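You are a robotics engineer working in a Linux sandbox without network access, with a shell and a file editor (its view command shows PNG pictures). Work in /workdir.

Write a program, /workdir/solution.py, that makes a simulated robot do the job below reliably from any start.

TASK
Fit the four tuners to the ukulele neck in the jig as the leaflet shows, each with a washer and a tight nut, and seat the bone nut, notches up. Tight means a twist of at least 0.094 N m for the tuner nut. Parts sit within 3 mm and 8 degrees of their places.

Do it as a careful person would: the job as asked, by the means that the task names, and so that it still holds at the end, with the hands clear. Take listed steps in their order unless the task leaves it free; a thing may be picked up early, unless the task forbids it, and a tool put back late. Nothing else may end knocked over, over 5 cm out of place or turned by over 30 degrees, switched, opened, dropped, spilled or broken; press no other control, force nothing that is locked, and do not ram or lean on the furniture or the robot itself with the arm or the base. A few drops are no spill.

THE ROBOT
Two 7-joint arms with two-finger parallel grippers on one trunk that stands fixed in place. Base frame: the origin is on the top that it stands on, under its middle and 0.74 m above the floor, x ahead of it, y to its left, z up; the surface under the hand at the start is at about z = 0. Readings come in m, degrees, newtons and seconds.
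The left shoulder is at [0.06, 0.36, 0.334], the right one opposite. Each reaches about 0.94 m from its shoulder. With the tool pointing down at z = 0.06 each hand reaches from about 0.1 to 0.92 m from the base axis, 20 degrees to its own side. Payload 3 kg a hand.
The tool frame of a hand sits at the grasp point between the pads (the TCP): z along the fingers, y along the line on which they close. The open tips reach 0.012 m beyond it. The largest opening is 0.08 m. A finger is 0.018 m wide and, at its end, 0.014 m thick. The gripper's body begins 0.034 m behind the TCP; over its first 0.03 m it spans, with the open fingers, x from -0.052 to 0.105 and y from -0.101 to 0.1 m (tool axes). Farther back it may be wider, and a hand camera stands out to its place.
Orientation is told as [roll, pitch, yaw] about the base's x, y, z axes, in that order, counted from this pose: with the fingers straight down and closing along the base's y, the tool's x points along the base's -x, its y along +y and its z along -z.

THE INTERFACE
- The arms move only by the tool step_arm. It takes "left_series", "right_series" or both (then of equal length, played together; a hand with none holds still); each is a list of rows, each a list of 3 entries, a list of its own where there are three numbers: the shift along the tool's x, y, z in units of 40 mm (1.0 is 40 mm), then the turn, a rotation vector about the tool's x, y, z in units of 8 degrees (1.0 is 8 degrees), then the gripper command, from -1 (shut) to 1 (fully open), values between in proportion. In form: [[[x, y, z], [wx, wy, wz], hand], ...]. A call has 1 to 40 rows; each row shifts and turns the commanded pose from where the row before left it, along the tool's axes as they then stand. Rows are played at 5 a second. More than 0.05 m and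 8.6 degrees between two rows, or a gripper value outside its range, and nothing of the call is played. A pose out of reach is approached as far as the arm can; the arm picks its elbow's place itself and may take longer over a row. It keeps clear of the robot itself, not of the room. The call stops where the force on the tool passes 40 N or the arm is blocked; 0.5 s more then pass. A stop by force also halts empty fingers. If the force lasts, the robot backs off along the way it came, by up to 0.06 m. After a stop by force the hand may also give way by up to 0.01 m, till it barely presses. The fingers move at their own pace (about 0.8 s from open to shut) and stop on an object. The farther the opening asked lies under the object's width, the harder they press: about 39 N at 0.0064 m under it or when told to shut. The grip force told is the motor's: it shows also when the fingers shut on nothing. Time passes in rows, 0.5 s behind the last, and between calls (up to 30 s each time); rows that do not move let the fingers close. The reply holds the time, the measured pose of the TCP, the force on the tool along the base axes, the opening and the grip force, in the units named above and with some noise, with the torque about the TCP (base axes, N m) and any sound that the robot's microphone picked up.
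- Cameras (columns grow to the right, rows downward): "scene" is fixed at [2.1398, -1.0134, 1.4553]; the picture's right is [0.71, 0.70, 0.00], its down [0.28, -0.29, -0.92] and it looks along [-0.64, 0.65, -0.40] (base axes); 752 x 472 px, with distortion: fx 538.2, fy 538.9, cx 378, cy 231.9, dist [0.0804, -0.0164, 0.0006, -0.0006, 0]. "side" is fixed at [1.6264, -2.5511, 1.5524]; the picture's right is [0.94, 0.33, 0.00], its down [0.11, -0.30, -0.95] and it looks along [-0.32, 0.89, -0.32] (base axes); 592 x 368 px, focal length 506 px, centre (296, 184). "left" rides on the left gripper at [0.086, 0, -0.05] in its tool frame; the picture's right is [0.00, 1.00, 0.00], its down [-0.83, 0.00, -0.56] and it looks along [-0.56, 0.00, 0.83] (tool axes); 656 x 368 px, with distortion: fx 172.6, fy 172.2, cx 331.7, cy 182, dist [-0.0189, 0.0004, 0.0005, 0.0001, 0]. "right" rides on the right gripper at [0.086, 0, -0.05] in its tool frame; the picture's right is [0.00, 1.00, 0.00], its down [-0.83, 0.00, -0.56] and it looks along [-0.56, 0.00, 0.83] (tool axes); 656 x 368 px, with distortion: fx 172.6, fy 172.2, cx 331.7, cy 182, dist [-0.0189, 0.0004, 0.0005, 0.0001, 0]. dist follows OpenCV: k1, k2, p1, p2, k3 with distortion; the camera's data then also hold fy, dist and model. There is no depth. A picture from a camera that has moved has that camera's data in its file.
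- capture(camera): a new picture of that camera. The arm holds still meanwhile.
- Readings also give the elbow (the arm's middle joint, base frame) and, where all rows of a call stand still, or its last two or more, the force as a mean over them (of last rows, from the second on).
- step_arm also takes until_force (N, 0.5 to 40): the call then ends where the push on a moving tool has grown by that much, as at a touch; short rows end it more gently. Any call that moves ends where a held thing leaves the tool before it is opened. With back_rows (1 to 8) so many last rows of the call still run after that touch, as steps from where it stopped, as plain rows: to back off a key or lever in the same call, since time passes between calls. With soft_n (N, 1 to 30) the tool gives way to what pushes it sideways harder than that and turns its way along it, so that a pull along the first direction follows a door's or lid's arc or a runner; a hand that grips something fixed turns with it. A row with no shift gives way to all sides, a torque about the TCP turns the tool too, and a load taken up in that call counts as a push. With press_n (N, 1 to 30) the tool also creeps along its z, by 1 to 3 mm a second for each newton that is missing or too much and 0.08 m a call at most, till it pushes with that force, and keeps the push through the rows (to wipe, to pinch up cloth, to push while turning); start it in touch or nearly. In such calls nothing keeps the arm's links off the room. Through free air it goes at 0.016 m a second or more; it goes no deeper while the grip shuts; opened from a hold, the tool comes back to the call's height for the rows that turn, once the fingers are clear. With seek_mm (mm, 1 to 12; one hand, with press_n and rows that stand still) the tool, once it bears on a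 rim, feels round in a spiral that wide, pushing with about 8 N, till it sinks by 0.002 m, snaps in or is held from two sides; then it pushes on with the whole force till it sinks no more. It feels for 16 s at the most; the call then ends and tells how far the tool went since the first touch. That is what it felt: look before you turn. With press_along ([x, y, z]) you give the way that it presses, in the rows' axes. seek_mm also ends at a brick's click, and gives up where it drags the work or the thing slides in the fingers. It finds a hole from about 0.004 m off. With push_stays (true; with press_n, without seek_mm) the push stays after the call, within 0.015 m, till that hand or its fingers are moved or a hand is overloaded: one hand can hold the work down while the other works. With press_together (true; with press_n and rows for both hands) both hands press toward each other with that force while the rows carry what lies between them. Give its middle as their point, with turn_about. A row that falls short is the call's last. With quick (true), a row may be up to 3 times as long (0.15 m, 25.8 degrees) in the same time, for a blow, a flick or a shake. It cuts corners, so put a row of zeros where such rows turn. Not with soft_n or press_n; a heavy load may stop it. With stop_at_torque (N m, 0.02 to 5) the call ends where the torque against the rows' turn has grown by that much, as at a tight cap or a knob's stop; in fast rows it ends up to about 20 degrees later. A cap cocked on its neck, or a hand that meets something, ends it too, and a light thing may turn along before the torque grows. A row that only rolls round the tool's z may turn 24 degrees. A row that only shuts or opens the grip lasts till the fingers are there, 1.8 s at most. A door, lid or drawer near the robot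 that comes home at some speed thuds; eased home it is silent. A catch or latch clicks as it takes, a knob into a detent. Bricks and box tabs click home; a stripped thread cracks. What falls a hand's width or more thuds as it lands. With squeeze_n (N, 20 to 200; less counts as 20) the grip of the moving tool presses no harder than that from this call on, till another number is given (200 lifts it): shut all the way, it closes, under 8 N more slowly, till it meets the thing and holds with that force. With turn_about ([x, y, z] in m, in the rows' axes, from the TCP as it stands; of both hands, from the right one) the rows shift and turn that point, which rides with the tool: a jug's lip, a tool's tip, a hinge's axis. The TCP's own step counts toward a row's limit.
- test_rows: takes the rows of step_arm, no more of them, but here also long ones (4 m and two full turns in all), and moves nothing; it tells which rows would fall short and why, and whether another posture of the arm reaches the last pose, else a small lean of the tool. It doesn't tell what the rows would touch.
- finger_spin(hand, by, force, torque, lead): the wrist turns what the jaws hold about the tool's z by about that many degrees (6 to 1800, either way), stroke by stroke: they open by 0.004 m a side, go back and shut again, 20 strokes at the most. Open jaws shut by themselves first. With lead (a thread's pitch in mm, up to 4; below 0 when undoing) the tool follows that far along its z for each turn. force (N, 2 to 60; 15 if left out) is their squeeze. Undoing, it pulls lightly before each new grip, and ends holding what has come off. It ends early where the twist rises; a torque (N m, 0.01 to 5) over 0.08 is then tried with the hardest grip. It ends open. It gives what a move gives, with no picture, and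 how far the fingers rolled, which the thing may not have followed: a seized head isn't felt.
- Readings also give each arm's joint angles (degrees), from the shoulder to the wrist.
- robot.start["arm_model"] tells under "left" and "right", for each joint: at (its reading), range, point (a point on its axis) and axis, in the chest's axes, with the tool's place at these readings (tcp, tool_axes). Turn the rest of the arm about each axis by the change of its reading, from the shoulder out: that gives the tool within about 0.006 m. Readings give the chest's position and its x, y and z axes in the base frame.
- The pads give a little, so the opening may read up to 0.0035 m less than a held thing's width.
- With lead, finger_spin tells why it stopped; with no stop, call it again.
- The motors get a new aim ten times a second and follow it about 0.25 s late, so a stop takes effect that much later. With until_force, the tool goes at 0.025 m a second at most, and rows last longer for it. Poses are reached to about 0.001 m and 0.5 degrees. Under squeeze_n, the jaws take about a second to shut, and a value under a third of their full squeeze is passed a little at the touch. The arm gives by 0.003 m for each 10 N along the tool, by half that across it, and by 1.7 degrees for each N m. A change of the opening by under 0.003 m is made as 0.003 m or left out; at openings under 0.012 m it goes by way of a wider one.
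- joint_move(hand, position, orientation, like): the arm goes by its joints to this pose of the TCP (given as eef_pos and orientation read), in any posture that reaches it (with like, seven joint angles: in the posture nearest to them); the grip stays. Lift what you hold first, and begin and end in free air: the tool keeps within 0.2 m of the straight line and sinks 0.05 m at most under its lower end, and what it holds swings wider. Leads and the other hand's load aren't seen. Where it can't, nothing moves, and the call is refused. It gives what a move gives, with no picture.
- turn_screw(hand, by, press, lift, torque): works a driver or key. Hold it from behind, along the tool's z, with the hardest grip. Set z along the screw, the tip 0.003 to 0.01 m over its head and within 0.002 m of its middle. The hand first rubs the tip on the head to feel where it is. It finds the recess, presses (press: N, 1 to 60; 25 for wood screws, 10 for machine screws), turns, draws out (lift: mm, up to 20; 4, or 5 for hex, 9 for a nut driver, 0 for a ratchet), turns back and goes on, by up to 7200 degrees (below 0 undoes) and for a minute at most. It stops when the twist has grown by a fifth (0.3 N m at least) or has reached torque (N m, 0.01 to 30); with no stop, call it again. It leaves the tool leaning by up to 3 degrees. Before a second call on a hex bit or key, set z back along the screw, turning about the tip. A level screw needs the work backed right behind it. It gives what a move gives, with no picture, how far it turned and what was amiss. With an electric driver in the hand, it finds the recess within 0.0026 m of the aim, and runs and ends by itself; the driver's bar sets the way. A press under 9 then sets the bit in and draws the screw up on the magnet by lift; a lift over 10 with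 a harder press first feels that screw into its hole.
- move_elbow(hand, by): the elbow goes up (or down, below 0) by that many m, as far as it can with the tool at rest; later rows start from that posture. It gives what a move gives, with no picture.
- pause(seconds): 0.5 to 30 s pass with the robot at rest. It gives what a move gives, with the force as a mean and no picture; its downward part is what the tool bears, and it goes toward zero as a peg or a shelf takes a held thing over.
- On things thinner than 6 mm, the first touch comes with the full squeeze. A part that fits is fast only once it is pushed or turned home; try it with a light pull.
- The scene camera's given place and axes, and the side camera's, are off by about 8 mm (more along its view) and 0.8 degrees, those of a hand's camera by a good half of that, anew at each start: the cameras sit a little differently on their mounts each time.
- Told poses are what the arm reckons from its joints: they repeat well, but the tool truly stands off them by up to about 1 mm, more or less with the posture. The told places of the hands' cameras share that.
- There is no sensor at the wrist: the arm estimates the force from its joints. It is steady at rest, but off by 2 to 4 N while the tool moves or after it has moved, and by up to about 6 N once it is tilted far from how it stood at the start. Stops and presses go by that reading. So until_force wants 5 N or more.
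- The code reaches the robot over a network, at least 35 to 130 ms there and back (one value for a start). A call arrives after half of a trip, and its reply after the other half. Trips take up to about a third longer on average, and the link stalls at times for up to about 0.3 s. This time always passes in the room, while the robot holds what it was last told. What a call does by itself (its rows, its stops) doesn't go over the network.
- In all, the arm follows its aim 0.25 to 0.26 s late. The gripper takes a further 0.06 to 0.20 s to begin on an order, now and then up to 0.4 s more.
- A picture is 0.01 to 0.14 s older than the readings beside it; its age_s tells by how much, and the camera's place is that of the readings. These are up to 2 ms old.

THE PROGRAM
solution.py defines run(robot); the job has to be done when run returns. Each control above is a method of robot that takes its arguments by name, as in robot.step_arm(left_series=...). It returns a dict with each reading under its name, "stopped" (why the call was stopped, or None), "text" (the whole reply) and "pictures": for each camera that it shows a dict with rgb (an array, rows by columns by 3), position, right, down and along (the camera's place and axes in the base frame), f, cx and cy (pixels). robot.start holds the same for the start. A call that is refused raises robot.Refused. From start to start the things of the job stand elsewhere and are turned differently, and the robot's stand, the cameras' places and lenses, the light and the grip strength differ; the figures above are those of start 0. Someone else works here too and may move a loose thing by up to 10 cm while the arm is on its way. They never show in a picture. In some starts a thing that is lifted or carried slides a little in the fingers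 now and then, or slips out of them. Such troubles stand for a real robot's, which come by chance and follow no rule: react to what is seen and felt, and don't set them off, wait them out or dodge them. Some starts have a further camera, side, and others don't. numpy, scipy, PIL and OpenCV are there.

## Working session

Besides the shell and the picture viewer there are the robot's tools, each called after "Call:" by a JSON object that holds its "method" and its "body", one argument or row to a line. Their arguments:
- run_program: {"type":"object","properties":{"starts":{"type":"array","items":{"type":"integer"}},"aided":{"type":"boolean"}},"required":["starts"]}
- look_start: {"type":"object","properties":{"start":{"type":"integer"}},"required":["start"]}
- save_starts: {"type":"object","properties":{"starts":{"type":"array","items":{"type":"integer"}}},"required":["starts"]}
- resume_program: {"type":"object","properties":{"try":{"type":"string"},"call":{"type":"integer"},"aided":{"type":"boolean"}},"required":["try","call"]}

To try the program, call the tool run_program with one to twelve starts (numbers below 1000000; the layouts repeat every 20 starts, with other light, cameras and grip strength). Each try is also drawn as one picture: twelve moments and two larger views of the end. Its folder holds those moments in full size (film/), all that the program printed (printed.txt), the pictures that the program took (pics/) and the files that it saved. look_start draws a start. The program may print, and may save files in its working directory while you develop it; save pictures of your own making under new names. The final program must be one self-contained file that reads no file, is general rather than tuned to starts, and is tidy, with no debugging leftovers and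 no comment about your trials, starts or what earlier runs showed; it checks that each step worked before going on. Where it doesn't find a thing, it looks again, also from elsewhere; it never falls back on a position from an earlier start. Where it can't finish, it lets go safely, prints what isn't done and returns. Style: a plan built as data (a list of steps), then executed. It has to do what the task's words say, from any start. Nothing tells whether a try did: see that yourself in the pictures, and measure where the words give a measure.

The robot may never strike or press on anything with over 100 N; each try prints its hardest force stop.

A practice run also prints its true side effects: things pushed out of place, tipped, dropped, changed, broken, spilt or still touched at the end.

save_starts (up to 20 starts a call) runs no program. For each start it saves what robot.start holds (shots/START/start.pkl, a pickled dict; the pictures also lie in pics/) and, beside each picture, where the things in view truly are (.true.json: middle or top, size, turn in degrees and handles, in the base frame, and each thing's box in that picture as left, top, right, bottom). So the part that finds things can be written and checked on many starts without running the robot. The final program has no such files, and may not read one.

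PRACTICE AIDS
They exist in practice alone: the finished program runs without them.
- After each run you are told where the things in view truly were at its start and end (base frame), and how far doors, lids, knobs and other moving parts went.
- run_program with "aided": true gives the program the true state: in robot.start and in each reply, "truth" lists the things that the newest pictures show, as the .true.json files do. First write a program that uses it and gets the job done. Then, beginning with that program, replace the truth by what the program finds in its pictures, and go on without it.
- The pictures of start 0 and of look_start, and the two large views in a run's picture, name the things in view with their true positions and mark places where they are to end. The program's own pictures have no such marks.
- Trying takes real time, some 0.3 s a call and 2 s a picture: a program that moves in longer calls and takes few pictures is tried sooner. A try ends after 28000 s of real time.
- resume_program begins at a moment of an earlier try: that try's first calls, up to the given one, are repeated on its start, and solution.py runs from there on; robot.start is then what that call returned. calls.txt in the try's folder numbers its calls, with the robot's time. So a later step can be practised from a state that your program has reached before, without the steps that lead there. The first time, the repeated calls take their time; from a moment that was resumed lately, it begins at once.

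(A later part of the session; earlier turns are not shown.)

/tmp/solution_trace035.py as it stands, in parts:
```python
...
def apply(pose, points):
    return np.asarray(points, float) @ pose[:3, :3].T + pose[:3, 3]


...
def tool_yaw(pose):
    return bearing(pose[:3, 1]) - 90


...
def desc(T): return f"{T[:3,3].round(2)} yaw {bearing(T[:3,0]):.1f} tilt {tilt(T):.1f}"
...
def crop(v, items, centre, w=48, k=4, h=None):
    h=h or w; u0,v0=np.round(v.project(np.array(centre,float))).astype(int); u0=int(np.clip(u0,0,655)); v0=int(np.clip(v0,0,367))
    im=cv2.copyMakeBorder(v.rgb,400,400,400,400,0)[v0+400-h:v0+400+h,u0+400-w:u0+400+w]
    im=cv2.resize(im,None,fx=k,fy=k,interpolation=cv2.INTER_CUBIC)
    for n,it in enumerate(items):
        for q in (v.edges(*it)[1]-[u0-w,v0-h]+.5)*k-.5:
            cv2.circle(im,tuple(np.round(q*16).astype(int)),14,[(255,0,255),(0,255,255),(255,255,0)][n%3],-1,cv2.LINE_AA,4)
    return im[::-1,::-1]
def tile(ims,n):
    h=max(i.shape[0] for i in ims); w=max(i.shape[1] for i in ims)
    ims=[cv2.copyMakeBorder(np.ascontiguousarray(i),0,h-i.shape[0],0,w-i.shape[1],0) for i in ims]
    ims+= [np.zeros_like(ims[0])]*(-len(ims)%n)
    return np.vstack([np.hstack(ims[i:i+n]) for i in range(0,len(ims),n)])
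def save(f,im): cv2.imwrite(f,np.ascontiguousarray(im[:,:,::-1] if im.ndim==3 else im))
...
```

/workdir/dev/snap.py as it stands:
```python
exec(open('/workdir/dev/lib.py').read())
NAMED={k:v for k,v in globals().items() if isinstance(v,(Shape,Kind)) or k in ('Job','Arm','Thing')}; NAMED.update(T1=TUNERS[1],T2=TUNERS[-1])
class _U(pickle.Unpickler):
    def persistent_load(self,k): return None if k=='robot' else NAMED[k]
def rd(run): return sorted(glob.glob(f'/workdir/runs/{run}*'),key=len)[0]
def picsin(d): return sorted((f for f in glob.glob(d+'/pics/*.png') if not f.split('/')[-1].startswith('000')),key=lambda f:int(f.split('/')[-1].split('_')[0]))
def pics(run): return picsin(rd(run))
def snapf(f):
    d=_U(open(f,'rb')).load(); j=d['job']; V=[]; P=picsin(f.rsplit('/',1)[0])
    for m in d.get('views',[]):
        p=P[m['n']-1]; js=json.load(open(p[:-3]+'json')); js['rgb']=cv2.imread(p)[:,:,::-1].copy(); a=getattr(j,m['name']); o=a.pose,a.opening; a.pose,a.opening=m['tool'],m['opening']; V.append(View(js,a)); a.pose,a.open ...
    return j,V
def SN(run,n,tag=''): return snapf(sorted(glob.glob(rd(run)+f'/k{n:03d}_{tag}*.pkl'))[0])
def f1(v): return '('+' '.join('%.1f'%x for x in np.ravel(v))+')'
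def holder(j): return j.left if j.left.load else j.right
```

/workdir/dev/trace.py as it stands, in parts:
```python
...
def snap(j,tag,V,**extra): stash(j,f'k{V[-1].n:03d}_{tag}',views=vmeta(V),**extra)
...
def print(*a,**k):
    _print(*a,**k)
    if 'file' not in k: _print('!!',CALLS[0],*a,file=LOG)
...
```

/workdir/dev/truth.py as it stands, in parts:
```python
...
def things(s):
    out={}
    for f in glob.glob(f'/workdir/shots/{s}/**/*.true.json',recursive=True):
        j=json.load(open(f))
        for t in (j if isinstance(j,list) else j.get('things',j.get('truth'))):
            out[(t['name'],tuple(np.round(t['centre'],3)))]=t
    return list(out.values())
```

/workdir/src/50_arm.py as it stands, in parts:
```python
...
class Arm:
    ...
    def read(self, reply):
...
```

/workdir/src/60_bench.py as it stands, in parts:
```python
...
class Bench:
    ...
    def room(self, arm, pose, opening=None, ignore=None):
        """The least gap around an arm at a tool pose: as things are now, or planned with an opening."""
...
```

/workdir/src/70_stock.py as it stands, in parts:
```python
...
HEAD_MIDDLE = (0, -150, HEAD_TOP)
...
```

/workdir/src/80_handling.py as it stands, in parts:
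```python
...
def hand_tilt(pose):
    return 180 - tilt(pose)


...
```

View /workdir/v/a.png

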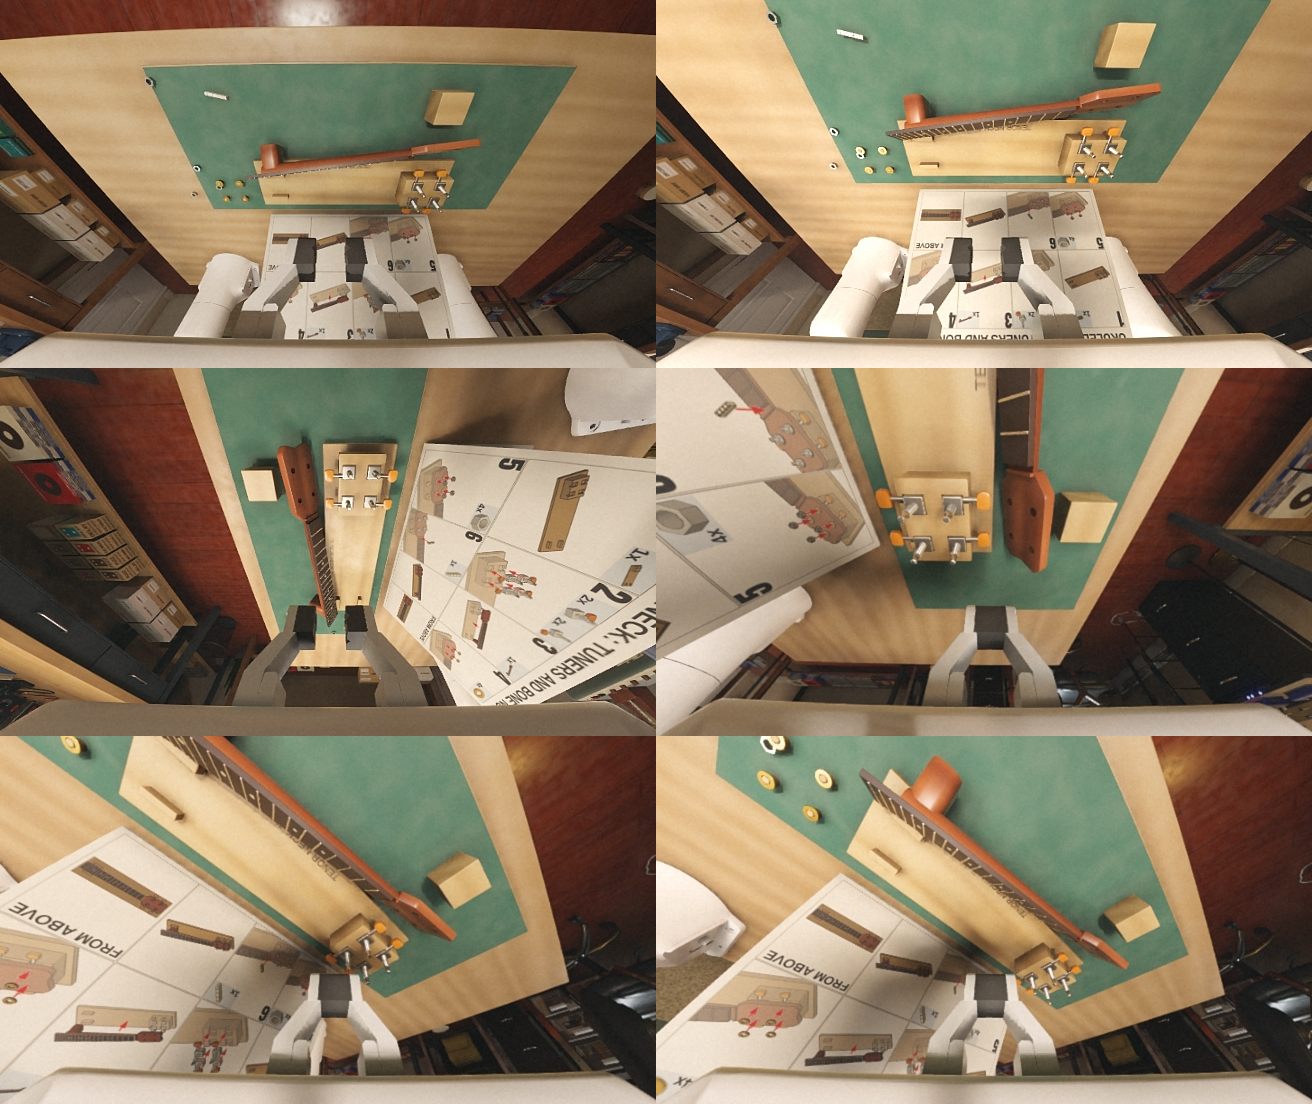

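```bash
cd /workdir; sed -n '/== 17/,$p' runs/037_start11/log.txt | cut -c1-190 | head -50; echo; sed -n '/== 13/,/== 15/p' runs/037_start16/log.txt | cut -c1-170 | head -90
```

```text
== 17 screw on and tighten nut 3 call 768 real 1615
  look 175 nut (35.8 420.7 0.0) y30 t0 s0.69 true+0.4 moved 1.2
  hover 176 m0.74 w78 (-0.2 -0.0 0.0)
!! 783 screw on and tighten nut 3: the jaws met something on their way down
!! 785 screw on and tighten nut 3: no free place to look from
!! 787 screw on and tighten nut 3: no free place to look from
!! 789 screw on and tighten nut 3: no free place to look from
!! 790 screw on and tighten nut 3: no free place to look from
!! 791 screw on and tighten nut 3: no free place to look from
!! 791 Not done: screw on and tighten nut 3; screw on and tighten nut 4; seat the bone nut
== 99 let go call 791 real 1649
== 20 move the hands clear call 792 real 1651
end real 1653 calls 794

== 13 put on washer 3 call 685 real 948
 search head
  jig 182 3 True (-0.7 0.0) m0.51
 survey (57.6 -142.7 22.9)
 survey (70.0 -110.0 10.0)
 survey (70.0 -350.0 10.0)
 survey (70.0 110.0 10.0)
 survey (70.0 350.0 10.0)
  look 210 washer (-47.7 256.6 18.0) y-6 t0 s0.83 true+0.3 moved 0.2
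  look 210 nut (-32.6 289.9 10.0) y16 t0 s0.75 true+0.4 moved 0.2
  hover 211 m0.72 w69 (0.2 0.7 0.0)
!! 788 put on washer 3: the jaws met something on their way down
 search head
  jig 214 3 True (-0.3 0.0) m0.54
 survey (57.6 -142.7 22.9)
  hunch washer (-62.4 -162.7 21.3) y3 t29 s0.40 true+69.1
  look 222 washer (-64.3 -163.5 18.3) y4 t37 s0.13 true+72.5 moved 3.8
  forget washer (-62.4 -162.7 21.3) y3 t29 s0.40 true+69.1
 survey (70.0 -110.0 10.0)
 survey (70.0 -350.0 10.0)
  hunch washer (53.7 -138.6 28.6) y3 t13 s0.36 true+65.3
  look 235 washer (52.4 -137.1 22.0) y19 t0 s0.13 true+70.0 moved 7.0
  forget washer (53.7 -138.6 28.6) y3 t13 s0.36 true+65.3
 survey (70.0 110.0 10.0)
  hunch washer (-40.1 210.4 26.1) y93 t74 s0.34 true+48.2
  look 243 washer (-39.0 209.6 30.5) y18 t90 s0.00 true+50.0 moved 4.4
  forget washer (-40.1 210.4 26.1) y93 t74 s0.34 true+48.2
  look 243 washer (-48.1 256.6 18.0) y-19 t0 s0.75 true+0.4 moved 0.2
 survey (70.0 350.0 10.0)
  look 251 washer (-48.1 256.5 18.0) y0 t0 s0.83 true+0.4 moved 0.2
  look 251 nut (-32.7 289.8 10.0) y76 t8 s0.74 true+0.7 moved 0.6
  hover 252 m0.70 w68 (0.2 1.0 0.0)
  take left washer True tilt 5 yaw -97 open+14 cost 2 w15.5 miss (-0.1 0.0 0.3)
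  jig 253 1 True (1.0 0.7) m0.53
  jig 254 2 True (-0.1 -0.1) m0.52
   tap (0.4 0.2 10.1)
  look 256 washer (18.4 -128.3 72.2) y-10 t11 s0.40 true+0.3 moved 1.4
!! 963 put on washer 3: the washer is not seen in its place
 survey (-39.4 213.2 26.3)
 survey (70.0 110.0 10.0)
  hunch washer (-30.6 188.7 36.8) y10 t18 s0.36 true+118.3
  look 269 washer (-31.7 178.9 32.9) y3 t17 s0.10 true+127.4 moved 10.6
  forget washer (-30.6 188.7 36.8) y10 t18 s0.36 true+118.3
 survey (70.0 350.0 10.0)
 survey (70.0 -110.0 10.0)
 survey (70.0 -350.0 10.0)
  look 287 washer (19.3 -129.2 72.0) y4 t0 s0.48 true+1.4 moved 1.5
  look 290 washer (18.3 -129.5 72.0) y-13 t0 s0.42 true+1.1 moved 2.6
!! 1104 put on washer 3: the washer is not seen in its place
 survey (-28.6 192.7 37.5)
 survey (70.0 110.0 10.0)
  hunch washer (33.6 -134.5 71.3) y6 t14 s0.43 true+16.6
  look 303 washer (41.6 -132.9 71.4) y8 t6 s0.20 true+23.8 moved 8.0
  forget washer (33.6 -134.5 71.3) y6 t14 s0.43 true+16.6
  look 303 washer (18.3 -129.3 72.0) y0 t0 s0.54 true+0.8 moved 0.2
 survey (70.0 350.0 10.0)
  noticed 308 washer (-63.8 191.6 24.2) y131 t87 s0.55 true+125.5
  look 311 washer (18.4 -129.4 72.0) y0 t0 s0.56 true+1.0 moved 0.2
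  look 314 washer (18.5 -129.3 72.0) y21 t0 s0.46 true+0.8 moved 2.3
!! 1191 put on washer 3: the washer is not seen in its place
  look 317 washer (18.5 -129.3 72.0) y32 t0 s0.60 true+0.9 moved 0.1
  look 320 washer (18.8 -128.8 72.0) y28 t0 s0.62 true+0.4 moved 1.8
== 14 put on washer 4 call 1216 real 1573
  look 323 washer (-65.4 193.1 24.9) y150 t69 s0.00 true+124.9 moved 2.4
  forget washer (-63.8 191.6 24.2) y131 t87 s0.55 true+125.5
 survey (-60.9 195.7 24.3)
 survey (70.0 110.0 10.0)
 survey (70.0 350.0 10.0)
 survey (70.0 -110.0 10.0)
  hunch washer (-57.1 -183.9 35.1) y7 t78 s0.36 true+55.3
  hunch washer (-54.8 -117.3 26.0) y12 t12 s0.35 true+82.1
  look 346 washer (-61.7 -181.6 30.0) y-57 t82 s0.00 true+60.7 moved 6.4
  forget washer (-57.1 -183.9 35.1) y7 t78 s0.36 true+55.3
  look 349 washer (-47.9 -129.2 22.0) y22 t0 s0.19 true+73.9 moved 14.2
  forget washer (-54.8 -117.3 26.0) y12 t12 s0.35 true+82.1
 survey (70.0 -350.0 10.0)
!! 1322 put on washer 4: no loose washer was found
 search head
  jig 357 3 True (-0.5 -1.0) m0.58
  hunch washer (-9.0 -77.5 72.0) y0 t0 s0.61 true+57.8
  hunch washer (12.0 -76.0 72.0) y0 t0 s0.57 true+52.2
  look 360 washer (-9.7 -69.6 76.4) y-7 t13 s0.16 true+65.0 moved 8.9
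  forget washer (-9.0 -77.5 72.0) y0 t0 s0.61 true+57.8
  look 363 washer (11.1 -75.4 71.5) y0 t0 s0.58 true+52.9 moved 1.2
  look 366 washer (12.1 -80.2 72.1) y-1 t18 s0.44 true+48.1 moved 4.9
  forget washer (11.1 -75.4 71.5) y0 t0 s0.58 true+52.9
 survey (-52.5 -113.3 26.8)
 survey (70.0 -110.0 10.0)
 survey (70.0 110.0 10.0)
 survey (70.0 -350.0 10.0)
```

```bash
cd /workdir; sed -n '/== 11/,/== 13/p' runs/037_start16/log.txt | cut -c1-170 | head -60; cat > /tmp/a.py <<'E'
exec(open('/workdir/dev/snap.py').read())
P=pics('037_start16')
j,V=SN('037_start16',256,'look'); j2,V2=SN('037_start16',320,'look'); j3,V3=SN('037_start16',357,'jig')
c=apply(j.jig.pose,HEAD_MIDDLE)
save('v/a.png',tile([crop(v,[],c,90,3,70) for v in V[:1]+V2+V3[:2]],3))
E
OMP_NUM_THREADS=1 python3 /tmp/a.py
```

```text
== 11 put on washer 1 call 400 real 608
 survey (70.0 -350.0 10.0)
 survey (70.0 350.0 10.0)
  hunch washer (-34.8 211.1 19.8) y-12 t29 s0.36 true+48.9
  look 114 washer (-29.0 218.1 20.0) y-7 t13 s0.08 true+43.8 moved 9.4
  forget washer (-34.8 211.1 19.8) y-12 t29 s0.36 true+48.9
  look 114 washer (-0.2 258.1 18.0) y-3 t0 s0.71 true+1.2 moved 1.2
 survey (70.0 -110.0 10.0)
 survey (70.0 110.0 10.0)
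  noticed 124 washer (-46.8 257.9 18.0) y9 t0 s0.74 true+0.6
  look 127 washer (-0.8 258.1 18.0) y8 t0 s0.78 true+0.5 moved 0.6
  look 127 washer (-46.8 257.9 19.0) y0 t0 s0.00 true+1.0 moved 1.0
  forget washer (-46.8 257.9 18.0) y9 t0 s0.74 true+0.6
  look 127 nut (24.4 285.2 10.0) y12 t0 s0.72 true+0.8 moved 1.0
  look 127 nut (-32.0 291.2 10.0) y18 t0 s0.73 true+0.5 moved 0.3
  look 127 nut (0.9 306.2 14.1) y59 t23 s0.48 true+31.1 moved 1.3
  hover 128 m0.52 w66 (-0.3 0.9 0.0)
  take left washer True tilt 15 yaw -82 open+14 cost 8 w15.1 miss (0.2 0.0 0.3)
  jig 129 1 True (0.4 0.7) m0.44
  jig 130 2 True (-0.0 0.1) m0.48
   tap (0.1 -0.3 9.0)
  look 133 washer (19.0 -173.5 72.0) y15 t0 s0.44 true+1.0 moved 0.5
== 12 put on washer 2 call 522 real 760
 survey (-47.2 260.0 18.8)
  noticed 138 washer (-46.4 303.3 18.0) y7 t0 s0.77 true+0.9
  hunch washer (-46.5 257.2 18.0) y-9 t0 s0.79 true+0.7
  look 141 washer (-46.9 257.4 18.0) y-1 t0 s0.84 true+0.4 moved 0.4
  look 141 washer (-46.9 303.3 18.0) y8 t0 s0.87 true+0.4 moved 0.5
  look 141 nut (-32.0 290.3 10.0) y22 t0 s0.71 true+0.3 moved 0.1
  look 144 washer (-47.0 257.3 18.0) y14 t0 s0.84 true+0.3 moved 0.1
  look 144 washer (-47.0 303.1 18.0) y-21 t0 s0.85 true+0.4 moved 0.2
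  look 144 nut (-32.1 290.7 10.4) y18 t8 s0.75 true+0.7 moved 0.4
 survey (70.0 350.0 10.0)
 survey (70.0 110.0 10.0)
 survey (70.0 -110.0 10.0)
  hunch washer (-56.2 -165.9 21.8) y4 t18 s0.35 true+90.2
  look 162 washer (-52.4 -169.9 22.0) y10 t0 s0.11 true+86.9 moved 5.3
  forget washer (-56.2 -165.9 21.8) y4 t18 s0.35 true+90.2
 survey (70.0 -350.0 10.0)
  hunch washer (55.5 -145.9 22.1) y9 t17 s0.42 true+67.7
  look 170 washer (56.7 -148.5 20.5) y1 t38 s0.34 true+68.6 moved 3.6
  forget washer (55.5 -145.9 22.1) y9 t17 s0.42 true+67.7
  look 173 washer (-46.9 303.7 18.0) y8 t0 s0.73 true+0.6 moved 0.4
  look 173 washer (-47.3 258.0 18.0) y13 t0 s0.68 true+0.7 moved 0.7
  look 173 nut (-32.1 290.5 10.0) y17 t0 s0.67 true+0.3 moved 0.1
  look 173 nut (0.7 302.5 17.4) y170 t40 s0.48 true+32.1 moved 2.7
  hover 174 m0.70 w68 (-0.1 -0.2 0.0)
  take left washer True tilt 0 yaw -52 open+14 cost 0 w16.2 miss (-0.2 0.0 0.9)
  jig 175 1 True (0.2 0.4) m0.57
  jig 176 2 True (-0.0 0.0) m0.52
   tap (0.6 -0.4 10.0)
  look 179 washer (-19.4 -174.2 72.0) y-11 t0 s0.43 true+0.9 moved 1.3
== 13 put on washer 3 call 685 real 948
```

View /workdir/v/a.png

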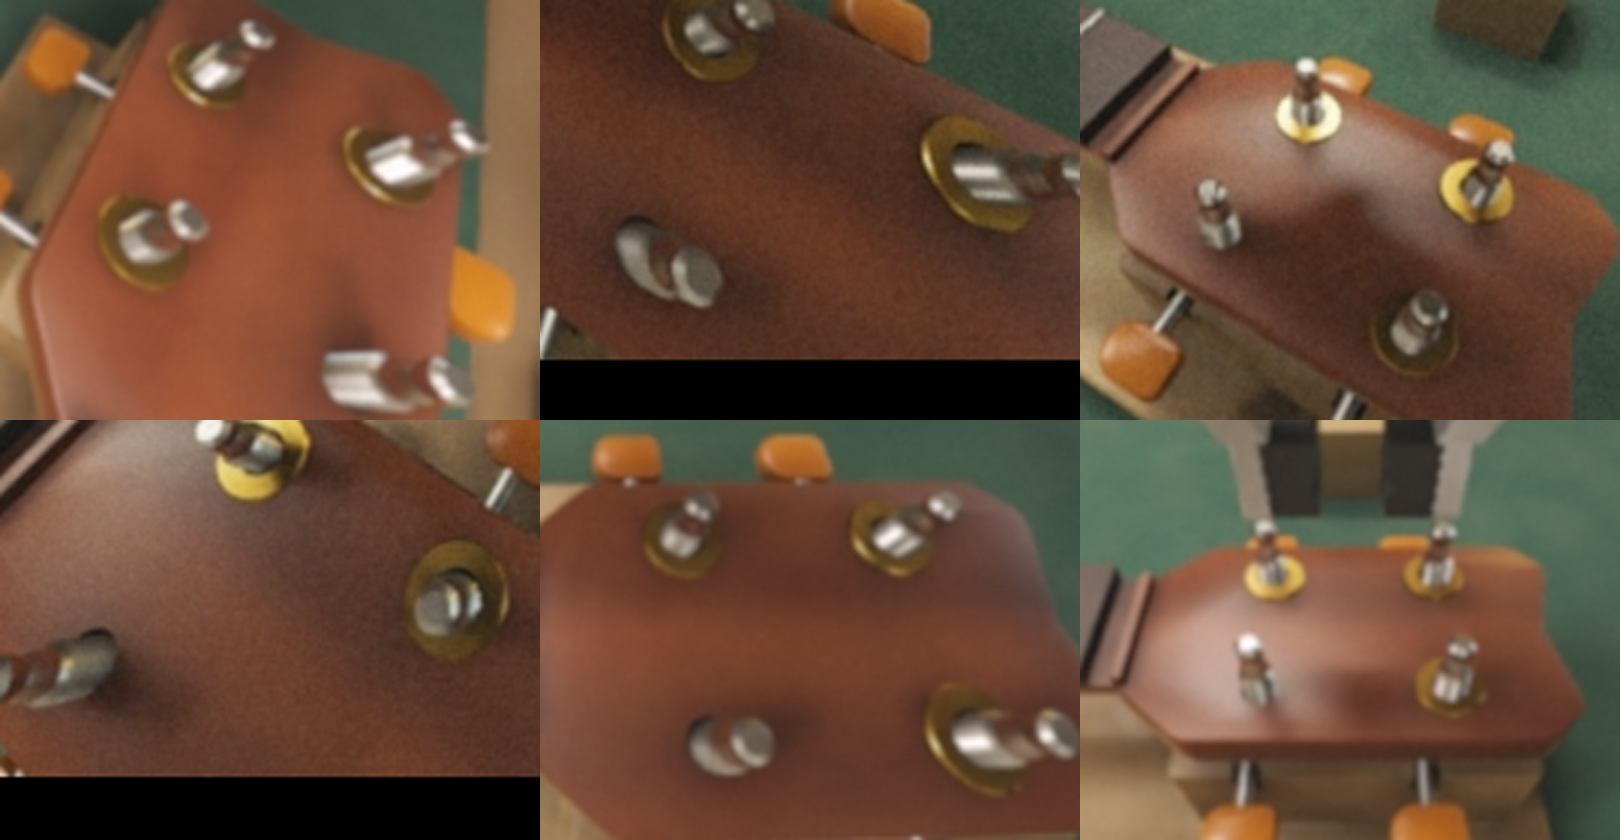

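```bash
cd /workdir; sed -n '776,794p' runs/037_start11/calls.txt | cut -c1-330; grep -n -B3 -A1 "met something" runs/037_start{7,8,16,18}/log.txt | cut -c1-170; cat runs/037_start11/printed.txt | tail -5 | cut -c1-300
```

```text
776 1232.9 s step_arm
777 1233.0 s capture
778 1233.4 s test_rows
779 1233.5 s test_rows
780 1236.9 s step_arm
781 1236.9 s capture
782 1238.3 s step_arm
783 1240.3 s step_arm
784 1241.9 s pause
785 1244.7 s step_arm
786 1246.4 s pause
787 1249.2 s step_arm
788 1250.8 s pause
789 1253.6 s step_arm
790 1255.3 s pause
791 1257.0 s pause
792 1258.7 s pause
793 1258.8 s test_rows
794 1260.7 s step_arm
runs/037_start7/log.txt-132-== 16 screw on and tighten nut 2 call 557 real 1367
runs/037_start7/log.txt-133-  look 130 nut (78.9 332.2 10.0) y33 t0 s0.77 true+0.6 moved 0.3
runs/037_start7/log.txt-134-  hover 131 m0.83 w78 (0.2 -0.0 0.0)
runs/037_start7/log.txt:135:!! 572 screw on and tighten nut 2: the jaws met something on their way down
runs/037_start7/log.txt-136-  look 134 nut (-102.9 365.8 0.0) y39 t0 s0.76 true+0.4 moved 0.1
--
runs/037_start8/log.txt-68-  jig 76 3 True (-0.1 -0.5) m0.54
runs/037_start8/log.txt-69-  neck at 81 (164.2 0.3 -11.9) (0.2 -0.2 0.1) corr (-1.6 0.6 -0.4) m0.72
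runs/037_start8/log.txt-70-  hover 82 m0.53 w274 (-0.2 2.4 -0.0)
runs/037_start8/log.txt:71:!! 330 lower the neck over the posts: the jaws met something on their way down
runs/037_start8/log.txt-72-  jig 85 3 True (-0.2 -0.0) m0.63
--
runs/037_start16/log.txt-148-  look 210 washer (-47.7 256.6 18.0) y-6 t0 s0.83 true+0.3 moved 0.2
runs/037_start16/log.txt-149-  look 210 nut (-32.6 289.9 10.0) y16 t0 s0.75 true+0.4 moved 0.2
runs/037_start16/log.txt-150-  hover 211 m0.72 w69 (0.2 0.7 0.0)
runs/037_start16/log.txt:151:!! 788 put on washer 3: the jaws met something on their way down
runs/037_start16/log.txt-152- search head
--
runs/037_start18/log.txt-66-  jig 66 3 True (0.0 0.3) m0.55
runs/037_start18/log.txt-67-  neck at 71 (164.1 -0.1 -12.4) (0.2 -0.0 -0.1) corr (-1.3 -0.5 -1.0) m0.69
runs/037_start18/log.txt-68-  hover 72 m0.60 w281 (-0.3 0.0 0.0)
runs/037_start18/log.txt:69:!! 291 lower the neck over the posts: the jaws met something on their way down
runs/037_start18/log.txt-70-  jig 75 3 True (-0.1 -0.1) m0.63
--
runs/037_start18/log.txt-96-  take left washer False tilt 0 yaw -54 open+14 cost 0 w13.0 miss 
runs/037_start18/log.txt-97-  take left washer False tilt 0 yaw -76 open+14 cost 0 w13.0 miss 
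runs/037_start18/log.txt-98-  hover 105 m0.73 w69 (0.1 -0.5 0.0)
runs/037_start18/log.txt:99:!! 483 put on washer 2: the jaws met something on their way down
runs/037_start18/log.txt-100-   STOP 485 step_arm out of reach
--
runs/037_start18/log.txt-155-== 17 screw on and tighten nut 3 call 731 real 1763
runs/037_start18/log.txt-156-  look 155 nut (212.5 275.7 10.0) y46 t0 s0.74 true+0.6 moved 1.1
runs/037_start18/log.txt-157-  hover 156 m0.75 w76 (-0.3 -0.0 0.0)
runs/037_start18/log.txt:158:!! 746 screw on and tighten nut 3: the jaws met something on their way down
runs/037_start18/log.txt-159-  look 159 nut (212.3 275.7 10.0) y45 t0 s0.75 true+0.5 moved 0.2
screw on and tighten nut 3: no free place to look from
screw on and tighten nut 3: no free place to look from
screw on and tighten nut 3: no free place to look from
screw on and tighten nut 3: no free place to look from
Not done: screw on and tighten nut 3; screw on and tighten nut 4; seat the bone nut
```

```bash
cd /workdir; sed -n '/== 14/,$p' runs/037_start17/log.txt | grep -v survey | cut -c1-170 | head -50
```

```text
== 14 put on washer 4 call 647 real 964
  look 148 washer (-44.6 258.8 18.0) y11 t0 s0.71 true+0.5 moved 0.2
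  hover 149 m0.63 w68 (-0.4 -0.5 0.0)
!! 664 put on washer 4: the part did not come up with the jaws
   STOP 669 step_arm stopped in row 20 (left hand): the held thing left the tool; the commanded pose is now the measured one
!! 669 put on washer 4: the left arm was stopped on its way
  forget washer (115.7 227.4 36.7) y97 t10 s0.71 true+165.0
  hunch washer (-26.9 187.8 38.6) y10 t14 s0.38 true+320.4
  hunch washer (-27.3 187.6 39.0) y-154 t33 s0.34 true+320.3
  look 162 washer (-28.9 175.7 32.0) y7 t0 s0.17 true+309.7 moved 13.8
  forget washer (-26.9 187.8 38.6) y10 t14 s0.38 true+320.4
  look 165 washer (-28.7 175.7 32.0) y3 t0 s0.17 moved 13.8
  forget washer (-27.3 187.6 39.0) y-154 t33 s0.34
  noticed 180 washer (-47.6 -131.3 24.4) y-0 t25 s0.51 true+69.5
  look 183 washer (-46.7 -122.9 22.6) y-5 t14 s0.00 true+75.3 moved 8.3
  forget washer (-47.6 -131.3 24.4) y-0 t25 s0.51 true+69.5
 search head
  jig 186 3 True (-0.2 -0.0) m0.60
  noticed 191 washer (58.9 -165.1 21.7) y-6 t22 s0.64 true+65.4
  look 194 washer (51.6 -169.8 22.0) y17 t0 s0.13 true+60.3 moved 8.9
  forget washer (58.9 -165.1 21.7) y-6 t22 s0.64 true+65.4
 search head
  jig 197 3 True (0.4 -0.1) m0.60
  noticed 202 washer (59.8 -184.2 24.2) y19 t73 s0.48 true+64.5
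  look 205 washer (60.7 -185.7 20.6) y88 t89 s0.00 true+68.3 moved 4.3
  forget washer (59.8 -184.2 24.2) y19 t73 s0.48 true+64.5
 search head
  jig 208 3 True (0.0 0.0) m0.59
  noticed 213 washer (-45.1 -153.1 24.9) y-7 t22 s0.46 true+57.4
  look 216 washer (-40.5 -143.8 30.0) y4 t65 s0.23 true+55.3 moved 11.3
  forget washer (-45.1 -153.1 24.9) y-7 t22 s0.46 true+57.4
!! 886 put on washer 4: no loose washer was found
 search head
  jig 219 3 True (-0.3 -0.0) m0.53
  hunch washer (-10.5 -74.5 72.0) y0 t0 s0.53 true+60.6
  hunch washer (-10.5 -80.5 72.0) y0 t0 s0.43 true+55.4
  look 222 washer (-7.7 -82.6 79.2) y9 t21 s0.30 true+52.8 moved 11.0
  forget washer (-10.5 -74.5 72.0) y0 t0 s0.53 true+60.6
  look 225 washer (-14.3 -69.7 77.3) y3 t13 s0.33 true+66.7 moved 12.5
  forget washer (-10.5 -80.5 72.0) y0 t0 s0.43 true+55.4
  hunch washer (-69.5 -124.0 8.7) y-2 t19 s0.44 true+94.7
  look 243 washer (-78.1 -128.5 21.9) y154 t59 s0.00 true+90.0 moved 16.5
  forget washer (-69.5 -124.0 8.7) y-2 t19 s0.44 true+94.7
!! 1005 put on washer 4: no loose washer was found
 search head
  jig 256 3 True (-0.3 0.4) m0.59
  hunch washer (12.0 -76.0 72.0) y-0 t0 s0.66 true+52.2
  hunch washer (-10.5 -77.5 72.0) y-0 t0 s0.55 true+58.5
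  look 259 washer (10.6 -75.7 71.7) y-0 t1 s0.56 true+52.7 moved 1.5
  look 262 washer (10.9 -78.1 70.2) y-7 t14 s0.12 true+50.5 moved 2.7
```

```bash
cd /workdir; cat > /tmp/a.py <<'E'
exec(open('/workdir/dev/snap.py').read())
j,V=SN('037_start11',176,'still'); a=j.left
print(desc(a.pose),tool_yaw(a.pose),hand_tilt(a.pose),a.joints,a.opening, desc(j.jig.pose))
for t in j.things[4:]: print(t.kind.name,desc(t.pose),t.seat is not None)
j9=snapf(rd('037_start11')+'/step99.pkl')[0]; a=j9.left
print(desc(a.pose),tool_yaw(a.pose),hand_tilt(a.pose),a.joints,a.opening,a.asked_opening, j9.room(a,a.pose))
j9=snapf(rd('037_start11')+'/step20.pkl')[0]; a=j9.left
print(desc(a.pose),tool_yaw(a.pose),hand_tilt(a.pose),a.joints,a.opening)
f=sorted(glob.glob(rd('037_start11')+'/film/*')); print(f)
im=cv2.imread(rd('037_start11')+'/film.png')[600:,:,::-1]
save('v/a.png',np.vstack([im,cv2.resize(V[0].rgb,(1280,718))[:560]]))
E
OMP_NUM_THREADS=1 python3 /tmp/a.py
```

```text
[414.9 429.4  53.5] yaw 149.4 tilt 179.7 -30.599476396705278 0.3162276215222448 [71.7, 37.3, -66.5, 154.0, 76.5, 35.1, -94.0] 26.700000000000003 [376.74   9.49   0.  ] yaw -0.0 tilt 0.0
washer [ 357.69 -117.5    72.  ] yaw -60.0 tilt 0.0 True
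washer [ 395.69 -117.52   72.  ] yaw -0.0 tilt 0.0 True
washer [ 357.67 -163.5    72.  ] yaw -0.0 tilt 0.0 True
washer [ 395.67 -163.52   72.  ] yaw -0.0 tilt 0.0 True
bone nut [414.02 341.06  10.  ] yaw 179.7 tilt 0.0 False
nut [412.66 430.16   0.  ] yaw 29.7 tilt 0.0 False
tuner [ 395.69 -117.52   48.  ] yaw -0.0 tilt 0.0 True
tuner [ 395.67 -163.52   48.  ] yaw -0.0 tilt 0.0 True
tuner [ 357.67 -163.5    48.  ] yaw 180.0 tilt 0.0 True
tuner [ 357.69 -117.5    48.  ] yaw 180.0 tilt 0.0 True
nut [ 48.59 273.41   1.41] yaw -3.4 tilt 86.3 False
nut [ 357.67 -163.5    73.6 ] yaw -90.0 tilt 0.0 True
nut [ 395.67 -163.52   73.96] yaw 90.0 tilt 0.0 True
[415.4 429.  148.2] yaw 149.4 tilt 179.7 -30.599476396705278 0.3162276215222448 [98.2, 37.7, -99.2, 158.2, 57.5, 46.0, -81.7] 26.700000000000003 27.1 82.04975715051995
[415.4 429.  148.2] yaw 149.4 tilt 179.7 -30.599476396705278 0.3162276215222448 [98.2, 37.7, -99.2, 158.2, 57.5, 46.0, -81.7] 26.700000000000003
['/workdir/runs/037_start11/film/00_0s.png', '/workdir/runs/037_start11/film/01_48s.png', '/workdir/runs/037_start11/film/02_90s.png', '/workdir/runs/037_start11/film/03_129s.png', '/workdir/runs/037_start11/film/04_190s.png', '/workdir/runs/037_start11/film/05_266s.png', '/workdir/runs/037_start11/film/06_414s.png', '/workdir/runs/037_start11/film/07_572s.png', '/workdir/runs/037_start11/film/08_750s.png', '/workdir/runs/037_start11/film/09_925s.png', '/workdir/runs/037_start11/film/10_1085s.png', '/workdir/runs/037_start11/film/11_1261s.png']
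```

View /workdir/v/a.png

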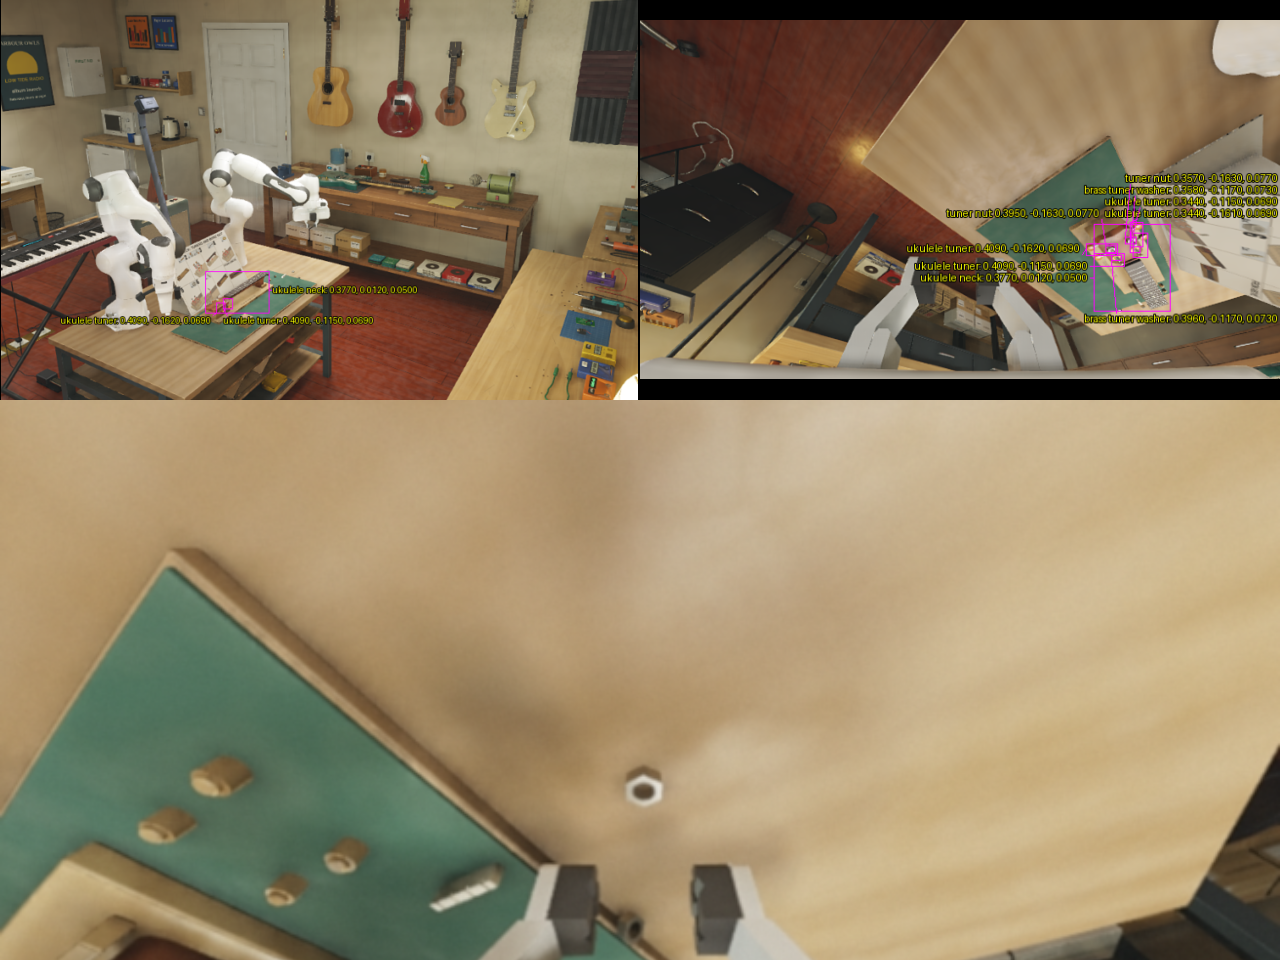

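```bash
cd /workdir; cat > /tmp/a.py <<'E'
exec(open('/workdir/dev/snap.py').read())
j,V=SN('037_start17',154,'notice'); print(desc(j.jig.pose))
for t in j.things[4:]: print(t.kind.name,desc(t.pose),t.seat is not None,t.score)
j2,V2=SN('037_start17',149,'still')
c=np.array([492,355,18.])
print([v.eye for v in V])
save('v/a.png',tile([crop(v,[],c,40,5) for v in V]+[crop(V2[0],[],j2.things[-1].centre*0+apply(j2.jig.pose,(-45,259,18)),60,3)],3))
E
OMP_NUM_THREADS=1 python3 /tmp/a.py; sed -n '660,672p' runs/037_start17/calls.txt
```

```text
[425.18 109.42   0.  ] yaw 0.2 tilt 0.0
washer [444.91 -63.5   72.  ] yaw -29.8 tilt 0.0 True 0.48953951273984303
washer [444.71 -17.5   72.  ] yaw 0.2 tilt 0.0 True 0.519263340184484
washer [406.91 -63.66  72.  ] yaw 0.2 tilt 0.0 True 0.46050602705091276
bone nut [536.83 469.06   9.5 ] yaw -90.4 tilt 172.9 False 0.5996398882689212
nut [519.71 484.14   0.  ] yaw -0.9 tilt 0.0 False 0.6413474845091695
nut [421.05 428.82  10.  ] yaw -10.0 tilt 0.0 False 0.7812344233641155
nut [490.53 375.71  10.  ] yaw 46.4 tilt 0.0 False 0.6086967434283744
nut [317.36 436.44   0.  ] yaw 60.1 tilt 0.0 False 0.4978940701580895
tuner [406.71 -17.66  48.  ] yaw -179.8 tilt 0.0 True 0.5284750632307306
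tuner [444.91 -63.5   48.  ] yaw 0.2 tilt 0.0 True 0.5512453651883629
tuner [444.71 -17.5   48.  ] yaw 0.2 tilt 0.0 True 0.5441378917894277
tuner [406.91 -63.66  48.  ] yaw -179.8 tilt 0.0 True 0.5345492733829039
[array([665.49, 372.77, 200.07]), array([666.22, 492.6 , 200.22]), array([485.43, 492.37, 199.76]), array([485.53, 372.87, 200.46]), array([504.63, 312.93, 200.56])]
660 776.7 s capture
661 778.3 s step_arm
662 780.3 s step_arm
663 781.5 s step_arm
664 783.3 s step_arm
665 784.9 s pause
666 787.7 s step_arm
667 787.9 s test_rows
668 788.0 s test_rows
669 792.3 s step_arm
670 793.9 s pause
671 796.7 s step_arm
672 796.8 s test_rows
```

View /workdir/v/a.png

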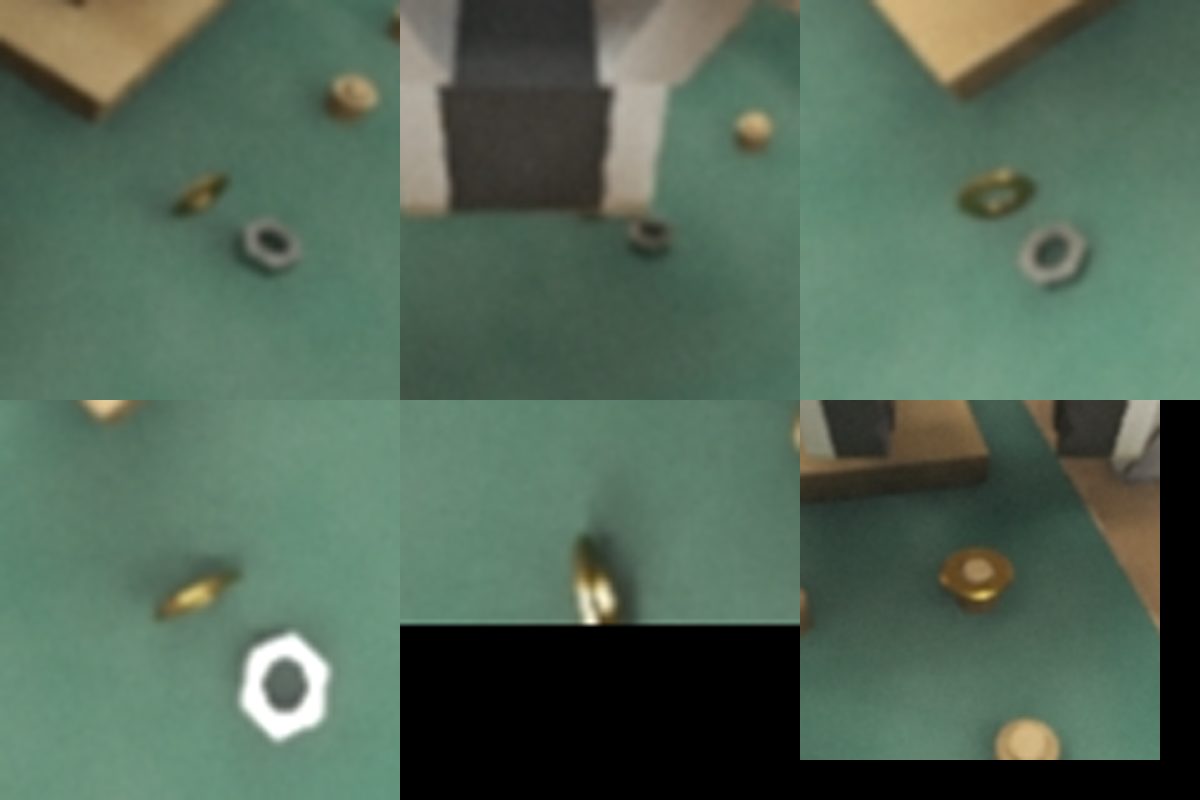

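```bash
cd /workdir; for d in runs/037_*; do echo -n "${d##*start}: "; grep -h -E "STOP|SOUND|^!!" $d/log.txt | sed -E 's/step_arm stopped in row/row/; s/; the commanded.*//; s/the held thing left the tool/SLIP/; s/^!! ([0-9]+) [^:]*:/\1/; s/ +/ /g; s/\((left|right) hand\)//' | cut -c1-70 | head -14 | tr '\n' '|'; grep -h "^end" $d/log.txt; done
```

```text
11:  STOP 166 row 21 : SLIP|166 the right arm was stopped on its way| STOP 626 row 15 : SLIP|626 the left arm was stopped on its way| STOP 710 row 7 : SLIP|710 the left arm was stopped on its way|783 the jaws met something on their way down|785 no free place to look from|787 no free place to look from|789 no free place to look from|790 no free place to look from|791 no free place to look from|791 screw on and tighten nut 3; screw on and tighten nut 4; seat the b|end real 1653 calls 794
13: 782 the part does not go into its place|!! 840 The tuners, washers, nuts and the bone nut are fitted.|end real 2501 calls 840
14: 11 the jig and the neck were not both found|21 the jig and the neck were not both found|31 the jig and the neck were not both found|41 the jig and the neck were not both found|51 the jig and the neck were not both found|61 the jig and the neck were not both found|61 find the jig and the neck; calibrate the left camera; find the smal|end real 304 calls 64
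16: 788 the jaws met something on their way down|963 the washer is not seen in its place|1104 the washer is not seen in its place|1191 the washer is not seen in its place|1322 no loose washer was found|1553 no loose washer was found|1794 no loose washer was found|2126 no loose washer was found|2368 no loose washer was found|2468 no loose washer was found|2468 put on washer 4; screw on and tighten nut 1; screw on and tighten|end real 3119 calls 2472
17: 141 the part does not go into its place| STOP 168 row 8 : SLIP|168 the right arm was stopped on its way| STOP 308 row 6 : SLIP|308 the part did not come up with the jaws|664 the part did not come up with the jaws| STOP 669 row 20 : SLIP|669 the left arm was stopped on its way|886 no loose washer was found|1005 no loose washer was found|1250 the left arm was stopped on its way|1530 no loose washer was found|1530 put on washer 4; screw on and tighten nut 1; screw on and tighten|end real 2094 calls 1534
18: 291 the jaws met something on their way down|483 the jaws met something on their way down| STOP 485 step_arm out of reach|746 the jaws met something on their way down|!! 879 The tuners, washers, nuts and the bone nut are fitted.|end real 2672 calls 879
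2: !! 769 The tuners, washers, nuts and the bone nut are fitted.|end real 2284 calls 769
4:  STOP 94 row 13 : SLIP|94 the right arm was stopped on its way| STOP 540 row 8 : SLIP|540 the left arm was stopped on its way| STOP 730 row 8 : SLIP|730 the left arm was stopped on its way|!! 861 The tuners, washers, nuts and the bone nut are fitted.|end real 2368 calls 861
5:  STOP 269 row 8 : SLIP|269 the left arm was stopped on its way|444 the washer is not seen in its place| STOP 672 row 9 : SLIP|672 the left arm was stopped on its way|!! 863 The tuners, washers, nuts and the bone nut are fitted.|end real 2496 calls 863
7: 572 the jaws met something on their way down|771 the bone nut is not seen in its place|851 the bone nut is not seen in its place|!! 864 The tuners, washers, nuts and the bone nut are fitted.|end real 2639 calls 864
8: 330 the jaws met something on their way down|!! 809 The tuners, washers, nuts and the bone nut are fitted.|end real 2659 calls 809
9:  STOP 173 row 12 : SLIP|173 the right arm was stopped on its way| STOP 342 row 4 : SLIP|342 the left arm was stopped on its way|355 the jig and the neck were not both found|373 the neck is not where it was|385 the jig and the neck were not both found|403 the neck is not where it was|415 the jig and the neck were not both found|415 lower the neck over the posts; put on washer 1; put on washer 2; p|end real 690 calls 418
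```

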